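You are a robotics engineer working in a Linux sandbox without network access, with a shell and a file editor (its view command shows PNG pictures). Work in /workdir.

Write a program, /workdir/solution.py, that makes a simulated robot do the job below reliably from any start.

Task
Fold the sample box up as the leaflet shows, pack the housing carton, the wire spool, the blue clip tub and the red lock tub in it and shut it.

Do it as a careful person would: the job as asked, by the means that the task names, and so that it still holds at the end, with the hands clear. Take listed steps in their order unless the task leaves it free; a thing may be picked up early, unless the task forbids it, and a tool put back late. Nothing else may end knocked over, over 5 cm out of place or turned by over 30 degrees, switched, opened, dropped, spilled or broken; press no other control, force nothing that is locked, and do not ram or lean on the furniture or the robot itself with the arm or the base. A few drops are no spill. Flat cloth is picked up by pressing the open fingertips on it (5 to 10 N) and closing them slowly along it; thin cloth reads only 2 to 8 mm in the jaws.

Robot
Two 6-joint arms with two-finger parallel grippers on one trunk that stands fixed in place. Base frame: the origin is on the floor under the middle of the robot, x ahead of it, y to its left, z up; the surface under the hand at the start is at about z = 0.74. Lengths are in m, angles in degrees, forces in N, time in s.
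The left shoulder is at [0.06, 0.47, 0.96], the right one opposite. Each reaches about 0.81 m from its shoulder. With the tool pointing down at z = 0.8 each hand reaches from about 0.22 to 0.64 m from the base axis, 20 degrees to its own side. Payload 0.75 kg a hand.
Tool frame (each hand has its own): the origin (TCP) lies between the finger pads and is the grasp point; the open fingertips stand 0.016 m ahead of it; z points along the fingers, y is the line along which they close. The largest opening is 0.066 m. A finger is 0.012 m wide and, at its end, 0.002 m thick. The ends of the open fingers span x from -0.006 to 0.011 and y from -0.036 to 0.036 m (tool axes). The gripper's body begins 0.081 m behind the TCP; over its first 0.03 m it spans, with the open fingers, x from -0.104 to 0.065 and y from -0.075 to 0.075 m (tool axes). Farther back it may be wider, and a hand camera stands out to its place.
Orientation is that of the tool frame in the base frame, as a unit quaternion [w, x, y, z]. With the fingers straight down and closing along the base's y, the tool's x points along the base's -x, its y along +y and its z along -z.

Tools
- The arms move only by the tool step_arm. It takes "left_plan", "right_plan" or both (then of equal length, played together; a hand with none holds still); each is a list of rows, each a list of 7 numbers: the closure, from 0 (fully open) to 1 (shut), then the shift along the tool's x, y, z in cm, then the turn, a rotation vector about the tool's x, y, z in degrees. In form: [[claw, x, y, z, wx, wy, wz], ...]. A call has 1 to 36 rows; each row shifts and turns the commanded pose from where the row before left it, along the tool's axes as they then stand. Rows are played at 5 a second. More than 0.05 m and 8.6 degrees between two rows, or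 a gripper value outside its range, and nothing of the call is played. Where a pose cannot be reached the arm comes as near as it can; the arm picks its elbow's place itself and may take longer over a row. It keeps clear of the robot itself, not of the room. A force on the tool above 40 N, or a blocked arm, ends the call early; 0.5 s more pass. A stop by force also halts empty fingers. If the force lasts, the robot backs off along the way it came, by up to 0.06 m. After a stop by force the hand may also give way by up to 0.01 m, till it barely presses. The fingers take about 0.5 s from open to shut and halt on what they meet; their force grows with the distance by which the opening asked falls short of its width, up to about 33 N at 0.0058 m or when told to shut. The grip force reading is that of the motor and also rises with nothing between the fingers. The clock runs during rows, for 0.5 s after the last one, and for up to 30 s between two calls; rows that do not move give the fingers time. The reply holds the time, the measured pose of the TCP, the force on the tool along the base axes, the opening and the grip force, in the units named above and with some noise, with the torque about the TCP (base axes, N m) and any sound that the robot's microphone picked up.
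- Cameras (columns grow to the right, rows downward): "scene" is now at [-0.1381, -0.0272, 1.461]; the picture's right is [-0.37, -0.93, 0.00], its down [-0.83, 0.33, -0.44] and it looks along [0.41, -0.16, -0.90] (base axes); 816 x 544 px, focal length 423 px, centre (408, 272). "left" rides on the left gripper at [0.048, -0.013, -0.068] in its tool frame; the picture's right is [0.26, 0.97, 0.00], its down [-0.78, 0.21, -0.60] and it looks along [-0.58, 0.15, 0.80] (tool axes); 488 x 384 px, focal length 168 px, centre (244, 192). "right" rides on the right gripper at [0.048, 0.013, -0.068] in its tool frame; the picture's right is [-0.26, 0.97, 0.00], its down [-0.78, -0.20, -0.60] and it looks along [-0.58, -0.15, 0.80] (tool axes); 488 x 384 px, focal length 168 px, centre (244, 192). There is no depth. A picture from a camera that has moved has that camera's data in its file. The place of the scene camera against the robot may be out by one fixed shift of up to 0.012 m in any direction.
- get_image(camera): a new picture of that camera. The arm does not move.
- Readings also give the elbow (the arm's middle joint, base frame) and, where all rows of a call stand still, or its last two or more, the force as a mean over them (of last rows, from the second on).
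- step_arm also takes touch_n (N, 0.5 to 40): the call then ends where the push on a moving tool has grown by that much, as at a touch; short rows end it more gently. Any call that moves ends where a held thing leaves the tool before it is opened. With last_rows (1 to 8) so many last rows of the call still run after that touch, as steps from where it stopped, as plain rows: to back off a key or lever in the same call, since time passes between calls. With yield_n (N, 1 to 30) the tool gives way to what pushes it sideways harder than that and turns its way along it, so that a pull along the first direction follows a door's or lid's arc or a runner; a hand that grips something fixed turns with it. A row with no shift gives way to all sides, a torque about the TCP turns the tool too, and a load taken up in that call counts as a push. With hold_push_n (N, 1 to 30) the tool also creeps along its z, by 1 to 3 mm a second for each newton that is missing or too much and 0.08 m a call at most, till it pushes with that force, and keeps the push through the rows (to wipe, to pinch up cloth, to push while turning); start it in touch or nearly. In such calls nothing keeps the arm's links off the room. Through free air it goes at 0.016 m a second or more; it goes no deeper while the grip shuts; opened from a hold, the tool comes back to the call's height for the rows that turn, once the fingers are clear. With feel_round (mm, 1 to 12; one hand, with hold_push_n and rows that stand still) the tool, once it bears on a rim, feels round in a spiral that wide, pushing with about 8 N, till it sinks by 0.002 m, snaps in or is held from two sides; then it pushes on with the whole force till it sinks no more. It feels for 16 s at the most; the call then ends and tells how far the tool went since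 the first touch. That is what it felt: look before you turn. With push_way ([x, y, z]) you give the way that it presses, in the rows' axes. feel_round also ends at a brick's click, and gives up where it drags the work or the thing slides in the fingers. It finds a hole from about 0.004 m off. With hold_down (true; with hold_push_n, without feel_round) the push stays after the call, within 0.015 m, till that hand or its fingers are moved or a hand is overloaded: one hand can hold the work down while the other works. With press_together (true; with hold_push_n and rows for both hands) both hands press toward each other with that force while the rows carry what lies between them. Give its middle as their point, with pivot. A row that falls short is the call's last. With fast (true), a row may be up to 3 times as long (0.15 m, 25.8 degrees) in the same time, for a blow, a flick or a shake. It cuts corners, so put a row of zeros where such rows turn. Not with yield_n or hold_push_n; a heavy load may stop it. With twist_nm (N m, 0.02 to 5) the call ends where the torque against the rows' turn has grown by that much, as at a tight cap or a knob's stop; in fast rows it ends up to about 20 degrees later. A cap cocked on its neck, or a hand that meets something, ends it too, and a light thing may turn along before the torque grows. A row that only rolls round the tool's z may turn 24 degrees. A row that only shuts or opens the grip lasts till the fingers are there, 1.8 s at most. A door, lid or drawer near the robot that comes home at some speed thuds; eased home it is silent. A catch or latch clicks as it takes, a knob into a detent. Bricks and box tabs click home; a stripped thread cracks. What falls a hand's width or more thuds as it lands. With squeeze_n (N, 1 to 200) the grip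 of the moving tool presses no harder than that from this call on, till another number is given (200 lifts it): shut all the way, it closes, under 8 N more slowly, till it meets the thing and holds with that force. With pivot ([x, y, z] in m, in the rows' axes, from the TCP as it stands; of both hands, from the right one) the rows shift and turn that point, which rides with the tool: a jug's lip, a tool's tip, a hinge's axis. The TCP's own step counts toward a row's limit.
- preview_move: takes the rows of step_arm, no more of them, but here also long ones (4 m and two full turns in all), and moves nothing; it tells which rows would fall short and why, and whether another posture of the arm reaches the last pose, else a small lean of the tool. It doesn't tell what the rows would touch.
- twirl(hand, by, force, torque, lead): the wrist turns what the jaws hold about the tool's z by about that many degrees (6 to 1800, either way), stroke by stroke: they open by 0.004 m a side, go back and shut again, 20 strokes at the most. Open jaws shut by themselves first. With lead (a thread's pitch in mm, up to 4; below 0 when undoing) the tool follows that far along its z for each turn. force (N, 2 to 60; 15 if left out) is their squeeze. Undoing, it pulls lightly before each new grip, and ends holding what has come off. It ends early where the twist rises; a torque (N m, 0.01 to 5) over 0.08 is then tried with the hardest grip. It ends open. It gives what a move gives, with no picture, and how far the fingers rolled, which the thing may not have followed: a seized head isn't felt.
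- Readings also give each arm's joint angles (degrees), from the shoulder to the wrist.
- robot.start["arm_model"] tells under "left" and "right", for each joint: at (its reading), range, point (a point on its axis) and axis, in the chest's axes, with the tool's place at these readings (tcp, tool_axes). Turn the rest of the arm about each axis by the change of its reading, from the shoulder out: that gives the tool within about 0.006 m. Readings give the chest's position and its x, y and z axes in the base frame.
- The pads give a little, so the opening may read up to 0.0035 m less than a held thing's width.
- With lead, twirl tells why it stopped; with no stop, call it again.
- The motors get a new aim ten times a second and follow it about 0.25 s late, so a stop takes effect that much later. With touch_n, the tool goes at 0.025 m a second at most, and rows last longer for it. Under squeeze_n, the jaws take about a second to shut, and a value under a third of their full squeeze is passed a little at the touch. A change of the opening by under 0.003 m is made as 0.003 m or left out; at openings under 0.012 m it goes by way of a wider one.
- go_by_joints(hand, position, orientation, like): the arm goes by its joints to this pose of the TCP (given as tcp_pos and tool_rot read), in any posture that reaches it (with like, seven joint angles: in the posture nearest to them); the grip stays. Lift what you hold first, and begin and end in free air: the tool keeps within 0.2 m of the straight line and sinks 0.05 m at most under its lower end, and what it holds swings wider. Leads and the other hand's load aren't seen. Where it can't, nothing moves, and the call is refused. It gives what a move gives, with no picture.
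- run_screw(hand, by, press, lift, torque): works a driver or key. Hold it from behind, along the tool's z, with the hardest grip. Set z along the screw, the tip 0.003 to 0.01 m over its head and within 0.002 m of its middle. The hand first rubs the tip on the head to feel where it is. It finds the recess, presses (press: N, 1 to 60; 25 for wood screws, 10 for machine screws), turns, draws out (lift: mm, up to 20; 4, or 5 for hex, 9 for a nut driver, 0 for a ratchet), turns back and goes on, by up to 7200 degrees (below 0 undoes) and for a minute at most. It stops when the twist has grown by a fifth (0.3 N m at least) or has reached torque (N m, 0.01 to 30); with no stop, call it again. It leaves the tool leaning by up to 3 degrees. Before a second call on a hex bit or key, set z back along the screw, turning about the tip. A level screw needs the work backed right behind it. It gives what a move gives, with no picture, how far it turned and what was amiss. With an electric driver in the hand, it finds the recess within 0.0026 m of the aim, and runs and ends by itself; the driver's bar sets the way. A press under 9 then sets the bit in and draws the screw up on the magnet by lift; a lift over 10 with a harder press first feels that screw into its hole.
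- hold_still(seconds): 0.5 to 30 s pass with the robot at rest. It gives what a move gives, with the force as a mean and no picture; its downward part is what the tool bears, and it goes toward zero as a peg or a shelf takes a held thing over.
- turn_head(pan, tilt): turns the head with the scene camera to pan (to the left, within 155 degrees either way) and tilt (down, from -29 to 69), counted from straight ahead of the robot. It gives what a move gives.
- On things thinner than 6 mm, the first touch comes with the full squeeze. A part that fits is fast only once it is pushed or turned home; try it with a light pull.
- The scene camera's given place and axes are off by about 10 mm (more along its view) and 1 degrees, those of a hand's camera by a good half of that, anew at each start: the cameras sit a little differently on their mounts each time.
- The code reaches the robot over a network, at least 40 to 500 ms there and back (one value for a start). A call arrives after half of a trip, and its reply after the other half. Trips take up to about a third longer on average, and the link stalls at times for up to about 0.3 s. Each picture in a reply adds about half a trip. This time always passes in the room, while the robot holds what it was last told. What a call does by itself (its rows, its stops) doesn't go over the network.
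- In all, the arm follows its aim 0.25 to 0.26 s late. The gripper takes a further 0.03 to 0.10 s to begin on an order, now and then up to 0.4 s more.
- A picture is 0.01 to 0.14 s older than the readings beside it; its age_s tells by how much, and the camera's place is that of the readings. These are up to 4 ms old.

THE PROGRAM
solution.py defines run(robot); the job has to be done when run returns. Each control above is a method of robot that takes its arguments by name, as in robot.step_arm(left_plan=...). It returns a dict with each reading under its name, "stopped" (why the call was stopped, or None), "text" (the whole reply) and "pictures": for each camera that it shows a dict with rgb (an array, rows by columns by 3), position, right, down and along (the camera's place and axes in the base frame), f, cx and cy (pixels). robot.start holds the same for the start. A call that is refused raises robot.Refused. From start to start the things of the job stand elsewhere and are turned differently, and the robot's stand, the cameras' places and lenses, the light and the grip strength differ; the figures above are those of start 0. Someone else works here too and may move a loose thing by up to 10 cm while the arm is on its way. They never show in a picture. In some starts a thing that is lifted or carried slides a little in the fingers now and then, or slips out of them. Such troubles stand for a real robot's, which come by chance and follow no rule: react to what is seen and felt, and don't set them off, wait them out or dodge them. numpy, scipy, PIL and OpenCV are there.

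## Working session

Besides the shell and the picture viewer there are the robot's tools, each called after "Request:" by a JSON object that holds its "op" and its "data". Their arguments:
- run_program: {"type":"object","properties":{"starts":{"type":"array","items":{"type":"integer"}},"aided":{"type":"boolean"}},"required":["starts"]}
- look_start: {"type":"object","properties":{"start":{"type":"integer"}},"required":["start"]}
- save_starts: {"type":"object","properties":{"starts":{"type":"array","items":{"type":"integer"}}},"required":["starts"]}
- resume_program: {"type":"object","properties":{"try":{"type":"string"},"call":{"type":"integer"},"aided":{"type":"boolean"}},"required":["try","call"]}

Start 0 reads:
time: 0.0
left_tcp_pos: [0.3525, 0.036, 1.0174]
left_tool_rot: [-0.004, 0.001, 1.0, 0.007]
left_contact_force: [0.5, 0.0, 0.9]
left_moment: [0.06, 0.02, 0.01]
left_opening: 0.0659
left_grasp_force: 0.0
left_joint angles: [56.0, 38.1, 0.0, 40.7, 0.0, 102.1, 55.9]
left_elbow: [0.1901, 0.277, 1.1589]
right_tcp_pos: [0.3079, -0.1753, 1.0698]
right_tool_rot: [-0.004, 0.0, 1.0, -0.003]
right_contact_force: [-0.9, 0.3, -0.9]
right_moment: [-0.04, 0.02, -0.01]
right_opening: 0.0659
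right_grasp_force: 0.1
right_joint angles: [49.9, 5.4, 0.0, 81.4, 0.1, 93.8, 49.8]
right_elbow: [0.116, -0.4031, 1.253]
chest position: [0.0001, -0.0001, 0.96]
chest axes: [[1.0, 0.0, 0.0], [0.0, 1.0, 0.0], [0.0, 0.0, 1.0]]
head pan, tilt: [-21.6, 63.8]
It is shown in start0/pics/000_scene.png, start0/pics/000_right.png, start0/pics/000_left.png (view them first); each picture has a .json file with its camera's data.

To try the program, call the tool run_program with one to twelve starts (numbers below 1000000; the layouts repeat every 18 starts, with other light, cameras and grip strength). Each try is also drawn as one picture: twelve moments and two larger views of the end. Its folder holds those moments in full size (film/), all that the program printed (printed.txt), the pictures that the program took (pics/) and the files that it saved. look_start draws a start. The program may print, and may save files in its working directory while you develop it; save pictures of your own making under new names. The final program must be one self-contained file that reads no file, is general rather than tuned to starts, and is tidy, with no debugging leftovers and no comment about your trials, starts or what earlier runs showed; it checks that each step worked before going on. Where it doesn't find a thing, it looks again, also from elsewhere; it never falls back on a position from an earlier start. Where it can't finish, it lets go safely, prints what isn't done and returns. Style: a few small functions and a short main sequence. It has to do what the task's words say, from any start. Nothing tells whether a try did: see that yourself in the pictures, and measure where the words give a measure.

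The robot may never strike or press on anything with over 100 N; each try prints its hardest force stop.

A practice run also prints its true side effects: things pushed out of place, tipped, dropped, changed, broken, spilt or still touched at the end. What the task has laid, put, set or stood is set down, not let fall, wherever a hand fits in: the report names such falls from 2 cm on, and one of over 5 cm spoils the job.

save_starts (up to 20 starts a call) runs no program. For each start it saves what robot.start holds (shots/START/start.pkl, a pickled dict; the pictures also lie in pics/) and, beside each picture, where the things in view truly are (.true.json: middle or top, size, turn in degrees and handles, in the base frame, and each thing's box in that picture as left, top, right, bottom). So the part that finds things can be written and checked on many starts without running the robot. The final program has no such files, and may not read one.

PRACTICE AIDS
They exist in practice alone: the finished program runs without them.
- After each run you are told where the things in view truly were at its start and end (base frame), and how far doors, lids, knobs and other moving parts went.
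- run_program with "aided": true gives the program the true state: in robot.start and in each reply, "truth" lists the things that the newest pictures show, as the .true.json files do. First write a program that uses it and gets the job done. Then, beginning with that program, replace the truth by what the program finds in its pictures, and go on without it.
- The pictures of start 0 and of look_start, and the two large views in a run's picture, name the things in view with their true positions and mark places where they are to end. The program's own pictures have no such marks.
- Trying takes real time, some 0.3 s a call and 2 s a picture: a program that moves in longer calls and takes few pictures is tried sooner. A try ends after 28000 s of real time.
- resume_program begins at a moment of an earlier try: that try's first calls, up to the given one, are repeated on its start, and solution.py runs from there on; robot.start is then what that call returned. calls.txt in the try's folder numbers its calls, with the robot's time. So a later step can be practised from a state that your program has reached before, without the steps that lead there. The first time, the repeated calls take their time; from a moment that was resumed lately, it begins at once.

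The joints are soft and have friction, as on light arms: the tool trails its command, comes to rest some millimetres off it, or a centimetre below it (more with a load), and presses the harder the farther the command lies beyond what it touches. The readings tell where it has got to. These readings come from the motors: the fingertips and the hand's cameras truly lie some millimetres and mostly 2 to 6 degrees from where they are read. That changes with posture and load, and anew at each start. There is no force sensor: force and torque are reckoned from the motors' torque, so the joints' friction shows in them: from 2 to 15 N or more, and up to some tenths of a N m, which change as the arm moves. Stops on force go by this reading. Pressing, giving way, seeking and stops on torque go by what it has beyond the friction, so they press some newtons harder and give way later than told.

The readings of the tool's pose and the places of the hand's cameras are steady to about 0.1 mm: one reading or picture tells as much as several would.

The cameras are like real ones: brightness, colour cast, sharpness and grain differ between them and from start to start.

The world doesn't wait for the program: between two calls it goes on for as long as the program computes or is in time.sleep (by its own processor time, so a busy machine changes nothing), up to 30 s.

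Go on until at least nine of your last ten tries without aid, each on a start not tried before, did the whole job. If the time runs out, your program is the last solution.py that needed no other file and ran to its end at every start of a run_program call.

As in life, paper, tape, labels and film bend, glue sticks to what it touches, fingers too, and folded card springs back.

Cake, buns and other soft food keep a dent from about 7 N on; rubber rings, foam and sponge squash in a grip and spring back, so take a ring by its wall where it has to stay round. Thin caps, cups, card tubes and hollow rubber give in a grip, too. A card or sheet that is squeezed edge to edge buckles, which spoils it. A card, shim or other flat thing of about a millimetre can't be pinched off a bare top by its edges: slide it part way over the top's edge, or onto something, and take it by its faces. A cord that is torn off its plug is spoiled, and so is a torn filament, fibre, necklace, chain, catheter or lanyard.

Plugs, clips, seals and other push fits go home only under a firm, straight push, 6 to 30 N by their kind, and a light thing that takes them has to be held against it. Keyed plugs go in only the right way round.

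```bash
cd /workdir; ls -laR . | head -60; cat start0/pics/*.json; nproc; free -g; python3 -c "import cv2, scipy, numpy; print(cv2.__version__, scipy.__version__, numpy.__version__)"
```

```text
.:
total 16
drwxr-xr-x  4 agent agent 4096 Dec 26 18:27 .
drwxr-xr-x 22 root  root  4096 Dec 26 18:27 ..
drwxr-xr-x  2 agent agent 4096 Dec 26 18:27 pics
drwxr-xr-x  3 agent agent 4096 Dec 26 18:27 start0

./pics:
total 8
drwxr-xr-x 2 agent agent 4096 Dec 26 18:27 .
drwxr-xr-x 4 agent agent 4096 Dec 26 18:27 ..

./start0:
total 12
drwxr-xr-x 3 agent agent 4096 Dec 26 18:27 .
drwxr-xr-x 4 agent agent 4096 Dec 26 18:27 ..
drwxr-xr-x 2 agent agent 4096 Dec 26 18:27 pics

./start0/pics:
total 1136
drwxr-xr-x 2 agent agent   4096 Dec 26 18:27 .
drwxr-xr-x 3 agent agent   4096 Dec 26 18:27 ..
-rw-r--r-- 1 agent agent    198 Jan  1  1970 000_left.json
-rw-r--r-- 1 agent agent 300053 Jan  1  1970 000_left.png
-rw-r--r-- 1 agent agent    200 Jan  1  1970 000_right.json
-rw-r--r-- 1 agent agent 300881 Jan  1  1970 000_right.png
-rw-r--r-- 1 agent agent    199 Jan  1  1970 000_scene.json
-rw-r--r-- 1 agent agent 532539 Jan  1  1970 000_scene.png
{"position": [0.3051, 0.0232, 1.0854], "right": [-0.2549, 0.9669, 0.0154], "down": [0.7807, 0.1964, 0.5932], "along": [0.5706, 0.1632, -0.8049], "f": 167.8, "cx": 244.0, "cy": 192.0, "age_s": 0.076}{"position": [0.2614, -0.1617, 1.1386], "right": [0.2554, 0.9668, -0.0088], "down": [0.7799, -0.2006, 0.5928], "along": [0.5713, -0.1583, -0.8053], "f": 167.8, "cx": 244.0, "cy": 192.0, "age_s": 0.06}{"position": [-0.1381, -0.0272, 1.461], "right": [-0.3681, -0.9298, 0.0], "down": [-0.8342, 0.3302, -0.4417], "along": [0.4107, -0.1626, -0.8972], "f": 423.2, "cx": 408.0, "cy": 272.0, "age_s": 0.08}2
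               total        used        free      shared  buff/cache   available
Mem:               3           0           3           0           0           3
Swap:              0           0           0
4.12.0 1.16.1 2.3.5
```

View /workdir/start0/pics/000_scene.png

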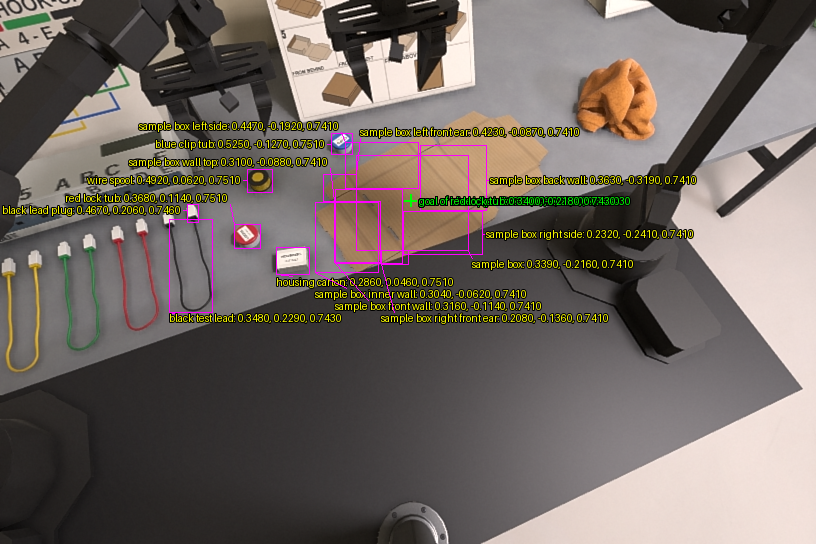

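View /workdir/start0/pics/000_right.png

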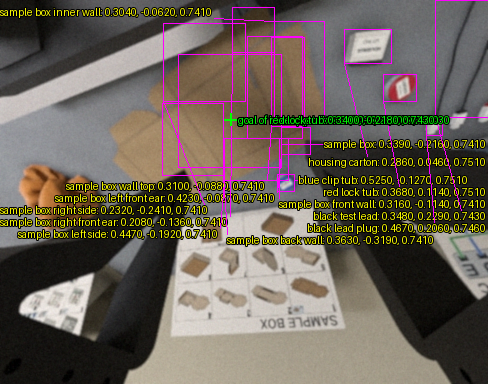

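View /workdir/start0/pics/000_left.png

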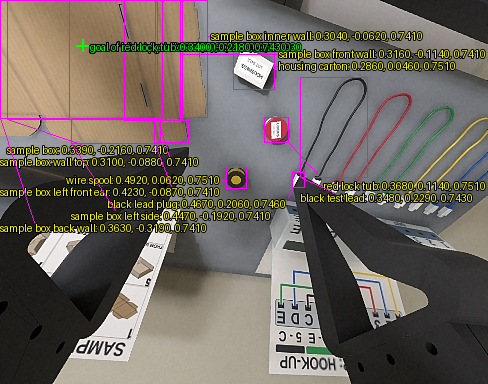

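Request:
{"op": "save_starts", "data": {"starts": [0,1,2,3,4,5,6,7,8,9,10,11,12,13,14,15,16,17]}}

```text
shots/0: start.pkl, pics/000_scene.true.json, pics/000_right.true.json, pics/000_left.true.json
shots/1: start.pkl, pics/000_scene.true.json, pics/000_right.true.json, pics/000_left.true.json
shots/2: start.pkl, pics/000_scene.true.json, pics/000_right.true.json, pics/000_left.true.json
shots/3: start.pkl, pics/000_scene.true.json, pics/000_right.true.json, pics/000_left.true.json
shots/4: start.pkl, pics/000_scene.true.json, pics/000_right.true.json, pics/000_left.true.json
shots/5: start.pkl, pics/000_scene.true.json, pics/000_right.true.json, pics/000_left.true.json
shots/6: start.pkl, pics/000_scene.true.json, pics/000_right.true.json, pics/000_left.true.json
shots/7: start.pkl, pics/000_scene.true.json, pics/000_right.true.json, pics/000_left.true.json
shots/8: start.pkl, pics/000_scene.true.json, pics/000_right.true.json, pics/000_left.true.json
shots/9: start.pkl, pics/000_scene.true.json, pics/000_right.true.json, pics/000_left.true.json
shots/10: start.pkl, pics/000_scene.true.json, pics/000_right.true.json, pics/000_left.true.json
shots/11: start.pkl, pics/000_scene.true.json, pics/000_right.true.json, pics/000_left.true.json
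shots/12: start.pkl, pics/000_scene.true.json, pics/000_right.true.json, pics/000_left.true.json
shots/13: start.pkl, pics/000_scene.true.json, pics/000_right.true.json, pics/000_left.true.json
shots/14: start.pkl, pics/000_scene.true.json, pics/000_right.true.json, pics/000_left.true.json
shots/15: start.pkl, pics/000_scene.true.json, pics/000_right.true.json, pics/000_left.true.json
shots/16: start.pkl, pics/000_scene.true.json, pics/000_right.true.json, pics/000_left.true.json
shots/17: start.pkl, pics/000_scene.true.json, pics/000_right.true.json, pics/000_left.true.json
```

```bash
cd /workdir; ls -R shots/0; cat shots/0/pics/000_scene.true.json; echo; python3 -c "
import pickle
s=pickle.load(open('shots/0/start.pkl','rb'))
for k,v in s.items():
    if k=='pictures':
        for c,p in v.items(): print(c,{a:(b if a!='rgb' else b.shape) for a,b in p.items()})
    else: print(k,':',v)
"; pip list 2>/dev/null
```

```text
shots/0:
pics
start.pkl

shots/0/pics:
000_left.json
000_left.png
000_left.true.json
000_right.json
000_right.png
000_right.true.json
000_scene.json
000_scene.png
000_scene.true.json
{"time_s": 0.0, "things": [{"name": "sample box", "centre": [0.339, -0.216, 0.741], "size": [0.173, 0.163, 0.003], "yaw": -167.0, "tilt": 0, "foot_top_z": [0.74, 0.743], "box": [356, 155, 468, 250]}, {"name": "housing carton", "centre": [0.286, 0.046, 0.751], "size": [0.054, 0.038, 0.022], "yaw": -101.0, "tilt": 0, "foot_top_z": [0.74, 0.762], "box": [276, 247, 309, 274]}, {"name": "sample box inside", "top": [0.34, -0.218, 0.743], "size": [0.146, 0.126], "yaw": -167.0}, {"name": "wire spool", "centre": [0.492, 0.062, 0.751], "size": [0.044, 0.044, 0.022], "yaw": -16.0, "tilt": 0, "foot_top_z": [0.74, 0.762], "box": [247, 169, 272, 192]}, {"name": "blue clip tub", "centre":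 [0.525, -0.127, 0.751], "size": [0.044, 0.044, 0.022], "yaw": 113.0, "tilt": 0, "foot_top_z": [0.74, 0.762], "box": [331, 133, 352, 154]}, {"name": "red lock tub", "centre": [0.368, 0.114, 0.751], "size": [0.044, 0.044, 0.022], "yaw": 20.0, "tilt": 0, "foot_top_z": [0.74, 0.762], "box": [234, 224, 260, 248]}, {"name": "sample box inner wall", "centre": [0.304, -0.062, 0.741], "handles": [[0.3, -0.047, 0.741]], "moves": "turns", "axis": [0.97, 0.22, 0.0], "pivot": [0.309, -0.084, 0.741], "now": 0.0, "shut_open": [90.0, 0.0], "box": [315, 202, 378, 272]}, {"name": "sample box wall top", "centre": [0.31, -0.088, 0.741], "moves": "turns", "axis": [0.97, 0.22, 0.0], "pivot": [0.311, -0.091, 0.741], "now": -0.0, "shut_open": [90.0, 0.0], "box": [334, 201, 380, 262]}, {"name": "sample box left front ear", "centre": [0.423, -0.087, 0.741], "handles": [[0.408, -0.067, 0.741]], "moves": "turns", "axis": [0.97, 0.22, 0.0], "pivot": [0.43, -0.115, 0.741], "now": -0.0, "shut_open": [90.0, 0.0], "box": [323, 174, 356, 201]}, {"name": "sample box front wall", "centre": [0.316, -0.114, 0.741], "moves": "turns", "axis": [0.97, 0.22, 0.0], "pivot": [0.321, -0.137, 0.741], "now": -0.0, "shut_open": [90.0, 0.0], "box": [335, 189, 402, 263]}, {"name": "black test lead", "centre": [0.348, 0.229, 0.743], "corners": [[0.264, 0.251, 0.742], [0.266, 0.21, 0.742], [0.451, 0.206, 0.746], [0.451, 0.252, 0.746]], "top_z": 0.746, "box": [169, 219, 212, 312]}, {"name": "black lead plug", "centre": [0.467, 0.206, 0.746], "size": [0.015, 0.012, 0.037], "yaw": -90.0, "tilt": 90, "foot_top_z": [0.74, 0.752], "box": [187, 204, 198, 222]}, {"name": "sample box right side", "centre": [0.232, -0.241, 0.741], "moves": "turns", "axis": [-0.22, 0.97, 0.0], "pivot": [0.255, -0.236, 0.741], "now": 0.0, "shut_open":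 [90.0, 0.0], "box": [403, 211, 482, 254]}, {"name": "sample box right front ear", "centre": [0.208, -0.136, 0.741], "handles": [[0.207, -0.113, 0.741]], "moves": "turns", "axis": [0.97, 0.22, 0.0], "pivot": [0.214, -0.165, 0.741], "now": -0.0, "shut_open": [90.0, 0.0], "box": [381, 250, 408, 264]}, {"name": "sample box left side", "centre": [0.447, -0.192, 0.741], "moves": "turns", "axis": [0.22, -0.97, 0.0], "pivot": [0.424, -0.197, 0.741], "now": 0.0, "shut_open": [90.0, 0.0], "box": [345, 142, 418, 188]}, {"name": "sample box back wall", "centre": [0.363, -0.319, 0.741], "moves": "turns", "axis": [-0.97, -0.22, 0.0], "pivot": [0.358, -0.296, 0.741], "now": -0.0, "shut_open": [90.0, 0.0], "box": [420, 145, 486, 210]}]}
stopped : None
text : time: 0.0
left_tcp_pos: [0.3525, 0.036, 1.0174]
left_tool_rot: [-0.004, 0.001, 1.0, 0.007]
left_contact_force: [0.5, 0.0, 0.9]
left_moment: [0.06, 0.02, 0.01]
left_opening: 0.0659
left_grasp_force: 0.0
left_joint angles: [56.0, 38.1, 0.0, 40.7, 0.0, 102.1, 55.9]
left_elbow: [0.1901, 0.277, 1.1589]
right_tcp_pos: [0.3079, -0.1753, 1.0698]
right_tool_rot: [-0.004, 0.0, 1.0, -0.003]
right_contact_force: [-0.9, 0.3, -0.9]
right_moment: [-0.04, 0.02, -0.01]
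right_opening: 0.0659
right_grasp_force: 0.1
right_joint angles: [49.9, 5.4, 0.0, 81.4, 0.1, 93.8, 49.8]
right_elbow: [0.116, -0.4031, 1.253]
chest position: [0.0001, -0.0001, 0.96]
chest axes: [[1.0, 0.0, 0.0], [0.0, 1.0, 0.0], [0.0, 0.0, 1.0]]
head pan, tilt: [-21.6, 63.8]
time : 0.0
left_tcp_pos : [0.3525, 0.036, 1.0174]
left_tool_rot : [-0.004, 0.001, 1.0, 0.007]
left_contact_force : [0.5, 0.0, 0.9]
left_moment : [0.06, 0.02, 0.01]
left_opening : 0.0659
left_grasp_force : 0.0
left_joint angles : [56.0, 38.1, 0.0, 40.7, 0.0, 102.1, 55.9]
left_elbow : [0.1901, 0.277, 1.1589]
right_tcp_pos : [0.3079, -0.1753, 1.0698]
right_tool_rot : [-0.004, 0.0, 1.0, -0.003]
right_contact_force : [-0.9, 0.3, -0.9]
right_moment : [-0.04, 0.02, -0.01]
right_opening : 0.0659
right_grasp_force : 0.1
right_joint angles : [49.9, 5.4, 0.0, 81.4, 0.1, 93.8, 49.8]
right_elbow : [0.116, -0.4031, 1.253]
chest position : [0.0001, -0.0001, 0.96]
chest axes : [[1.0, 0.0, 0.0], [0.0, 1.0, 0.0], [0.0, 0.0, 1.0]]
head pan, tilt : [-21.6, 63.8]
scene {'position': array([-0.1381, -0.0272,  1.461 ]), 'right': array([-0.3681, -0.9298,  0.    ]), 'down': array([-0.8342,  0.3302, -0.4417]), 'along': array([ 0.4107, -0.1626, -0.8972]), 'f': 423.2, 'cx': 408.0, 'cy': 272.0, 'age_s': 0.08, 'rgb': (544, 816, 3)}
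right {'position': array([ 0.2614, -0.1617,  1.1386]), 'right': array([ 0.2554,  0.9668, -0.0088]), 'down': array([ 0.7799, -0.2006,  0.5928]), 'along': array([ 0.5713, -0.1583, -0.8053]), 'f': 167.8, 'cx': 244.0, 'cy': 192.0, 'age_s': 0.06, 'rgb': (384, 488, 3)}
left {'position': array([0.3051, 0.0232, 1.0854]), 'right': array([-0.2549,  0.9669,  0.0154]), 'down': array([0.7807, 0.1964, 0.5932]), 'along': array([ 0.5706,  0.1632, -0.8049]), 'f': 167.8, 'cx': 244.0, 'cy': 192.0, 'age_s': 0.076, 'rgb': (384, 488, 3)}
arm_model : {'left': {'at': [56.03, 38.14, 0.0, 40.72, -0.02, 102.06, 55.92], 'range': [[-175.0, 175.0], [-104.0, 70.0], [0.0, 0.0], [2.0, 178.0], [-175.0, 175.0], [-105.0, 126.0], [-175.0, 175.0]], 'point': [[0.06, 0.47, -0.0481], [0.06, 0.47, 0.0], [0.06, 0.47, 0.0], [0.1897, 0.2775, 0.1992], [0.2993, 0.1147, 0.2378], [0.3542, 0.0334, 0.2571], [0.3532, 0.0348, 0.1524]], 'axis': [[0.0, 0.0, -1.0], [0.8294, 0.5587, 0.0], [0.0, 0.0, 0.0], [0.8294, 0.5587, 0.0], [-0.5482, 0.8137, -0.1931], [0.8293, 0.5588, 0.0004], [0.0086, -0.0135, 0.9999]], 'slides': [False, False, False, False, False, False, False], 'tcp': [0.3525, 0.0361, 0.0574], 'tool_axes': [[-1.0, 0.001, 0.0079], [0.0011, 0.9999, 0.0135], [-0.0079, 0.0135, -0.9999]]}, 'right': {'at': [49.92, 5.41, 0.0, 81.44, 0.06, 93.76, 49.84], 'range': [[-175.0, 175.0], [-104.0, 70.0], [0.0, 0.0], [2.0, 178.0], [-175.0, 175.0], [-105.0, 126.0], [-175.0, 175.0]], 'point': [[0.06, -0.47, -0.048], [0.06, -0.47, 0.0], [0.06, -0.47, 0.0], [0.1164, -0.403, 0.2931], [0.245, -0.2502, 0.304], [0.3092, -0.1738, 0.3095], [0.3084, -0.1746, 0.2048]], 'axis': [[0.0, 0.0, 1.0], [-0.7651, 0.6439, 0.0], [0.0, 0.0, 0.0], [-0.7651, 0.6439, 0.0], [0.6429, 0.764, 0.0549], [-0.7652, 0.6438, 0.001], [-0.0076, -0.0075, -0.9999]], 'slides':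 [False, False, False, False, False, False, False], 'tcp': [0.3078, -0.1753, 0.1098], 'tool_axes': [[-1.0, -0.0006, 0.0068], [-0.0007, 1.0, -0.0075], [-0.0068, -0.0075, -0.9999]]}}
```

```bash
cd /workdir; mkdir -p v; python3 -c "
from PIL import Image
ims=[Image.open(f'shots/{i}/pics/000_scene.png') for i in range(18)]
for k in range(3):
    W=Image.new('RGB',(816*2,544*3))
    for j in range(6): W.paste(ims[k*6+j],((j%2)*816,(j//2)*544))
    W.save(f'v/m{k}.png')
ims[0].crop((260,0,580,290)).resize((1280,1160),Image.LANCZOS).save('v/a.png')
"
python3 - <<E
import json
for i in range(18):
    t=json.load(open(f'/workdir/shots/{i}/pics/000_scene.true.json'))['things']
    d={x['name']:x for x in t}
    print(i, [(n[:7],d[n]['centre'][:2],d[n]['yaw']) if n in d else None for n in ['sample box','housing carton','wire spool','blue clip tub','red lock tub']], d['sample box']['size'],d['sample box']['centre'][2], d['sample box inside']['size'])
E
```

```text
0 [('sample ', [0.339, -0.216], -167.0), ('housing', [0.286, 0.046], -101.0), ('wire sp', [0.492, 0.062], -16.0), ('blue cl', [0.525, -0.127], 113.0), ('red loc', [0.368, 0.114], 20.0)] [0.173, 0.163, 0.003] 0.741 [0.146, 0.126]
1 [('sample ', [0.337, -0.103], -172.0), ('housing', [0.46, 0.242], 18.0), ('wire sp', [0.278, 0.184], -10.0), ('blue cl', [0.364, 0.157], 83.0), ('red loc', [0.591, 0.126], 45.0)] [0.173, 0.163, 0.003] 0.741 [0.146, 0.126]
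2 [('sample ', [0.5, -0.327], 139.0), ('housing', [0.476, 0.084], -108.0), ('wire sp', [0.47, -0.047], 18.0), ('blue cl', [0.369, 0.044], -155.0), ('red loc', [0.601, -0.091], 124.0)] [0.173, 0.163, 0.003] 0.741 [0.146, 0.126]
3 [('sample ', [0.35, -0.116], -158.0), ('housing', [0.304, 0.216], 91.0), ('wire sp', [0.548, 0.074], 131.0), ('blue cl', [0.396, 0.13], -26.0), ('red loc', [0.436, 0.231], -134.0)] [0.173, 0.163, 0.003] 0.741 [0.146, 0.126]
4 [('sample ', [0.421, -0.126], 159.0), ('housing', [0.322, 0.191], 9.0), ('wire sp', [0.37, 0.294], -61.0), ('blue cl', [0.543, 0.116], 141.0), ('red loc', [0.508, 0.218], 77.0)] [0.173, 0.163, 0.003] 0.741 [0.146, 0.126]
5 [('sample ', [0.419, -0.222], 165.0), ('housing', [0.499, 0.229], 120.0), ('wire sp', [0.31, 0.235], -68.0), ('blue cl', [0.288, 0.085], -121.0), ('red loc', [0.376, 0.114], 26.0)] [0.173, 0.163, 0.003] 0.741 [0.146, 0.126]
6 [('sample ', [0.395, -0.155], -153.0), ('housing', [0.492, 0.177], -29.0), ('wire sp', [0.499, 0.044], -35.0), ('blue cl', [0.578, 0.235], -132.0), ('red loc', [0.326, 0.135], -49.0)] [0.173, 0.163, 0.003] 0.741 [0.146, 0.126]
7 [('sample ', [0.517, -0.185], -180.0), ('housing', [0.325, -0.167], 40.0), ('wire sp', [0.434, 0.085], 128.0), ('blue cl', [0.531, 0.151], 6.0), ('red loc', [0.447, 0.165], 1.0)] [0.173, 0.163, 0.003] 0.741 [0.146, 0.126]
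8 [('sample ', [0.437, -0.083], 156.0), ('housing', [0.415, 0.233], 115.0), ('wire sp', [0.502, 0.177], 65.0), ('blue cl', [0.628, 0.251], 84.0), ('red loc', [0.579, 0.124], -164.0)] [0.173, 0.163, 0.003] 0.741 [0.146, 0.126]
9 [('sample ', [0.444, -0.294], 145.0), ('housing', [0.302, 0.057], 2.0), ('wire sp', [0.538, -0.026], -67.0), ('blue cl', [0.299, 0.18], -149.0), ('red loc', [0.502, 0.11], -172.0)] [0.173, 0.163, 0.003] 0.741 [0.146, 0.126]
10 [('sample ', [0.303, -0.068], -159.0), ('housing', [0.568, 0.179], 14.0), ('wire sp', [0.273, 0.174], 24.0), ('blue cl', [0.471, 0.086], -83.0), ('red loc', [0.412, 0.159], 79.0)] [0.173, 0.163, 0.003] 0.741 [0.146, 0.126]
11 [('sample ', [0.38, -0.273], 149.0), ('housing', [0.543, 0.16], 7.0), ('wire sp', [0.308, 0.141], -15.0), ('blue cl', [0.362, 0.002], 57.0), ('red loc', [0.276, -0.046], -47.0)] [0.173, 0.163, 0.003] 0.741 [0.146, 0.126]
12 [('sample ', [0.366, -0.006], -179.0), ('housing', [0.53, 0.3], 135.0), ('wire sp', [0.487, 0.207], -156.0), ('blue cl', [0.384, 0.23], -55.0), ('red loc', [0.291, 0.22], -56.0)] [0.173, 0.163, 0.003] 0.741 [0.146, 0.126]
13 [('sample ', [0.341, -0.224], 162.0), ('housing', [0.438, 0.169], 164.0), ('wire sp', [0.418, 0.062], 60.0), ('blue cl', [0.501, 0.067], 32.0), ('red loc', [0.292, 0.16], 157.0)] [0.173, 0.163, 0.003] 0.741 [0.146, 0.126]
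14 [('sample ', [0.377, -0.211], 145.0), ('housing', [0.513, 0.103], -119.0), ('wire sp', [0.378, 0.039], 30.0), ('blue cl', [0.432, 0.174], -150.0), ('red loc', [0.276, 0.058], 143.0)] [0.173, 0.163, 0.003] 0.741 [0.146, 0.126]
15 [('sample ', [0.397, -0.085], 154.0), ('housing', [0.427, 0.2], 137.0), ('wire sp', [0.561, 0.115], 86.0), ('blue cl', [0.521, 0.298], 116.0), ('red loc', [0.502, 0.197], 92.0)] [0.173, 0.163, 0.003] 0.741 [0.146, 0.126]
16 [('sample ', [0.439, -0.238], -179.0), ('housing', [0.324, 0.112], 1.0), ('wire sp', [0.447, 0.015], 144.0), ('blue cl', [0.585, -0.027], 80.0), ('red loc', [0.618, 0.085], 84.0)] [0.173, 0.163, 0.003] 0.741 [0.146, 0.126]
17 [('sample ', [0.405, -0.088], -167.0), ('housing', [0.526, 0.156], 96.0), ('wire sp', [0.642, 0.203], 96.0), ('blue cl', [0.338, 0.178], 103.0), ('red loc', [0.302, 0.339], -3.0)] [0.173, 0.163, 0.003] 0.741 [0.146, 0.126]
```

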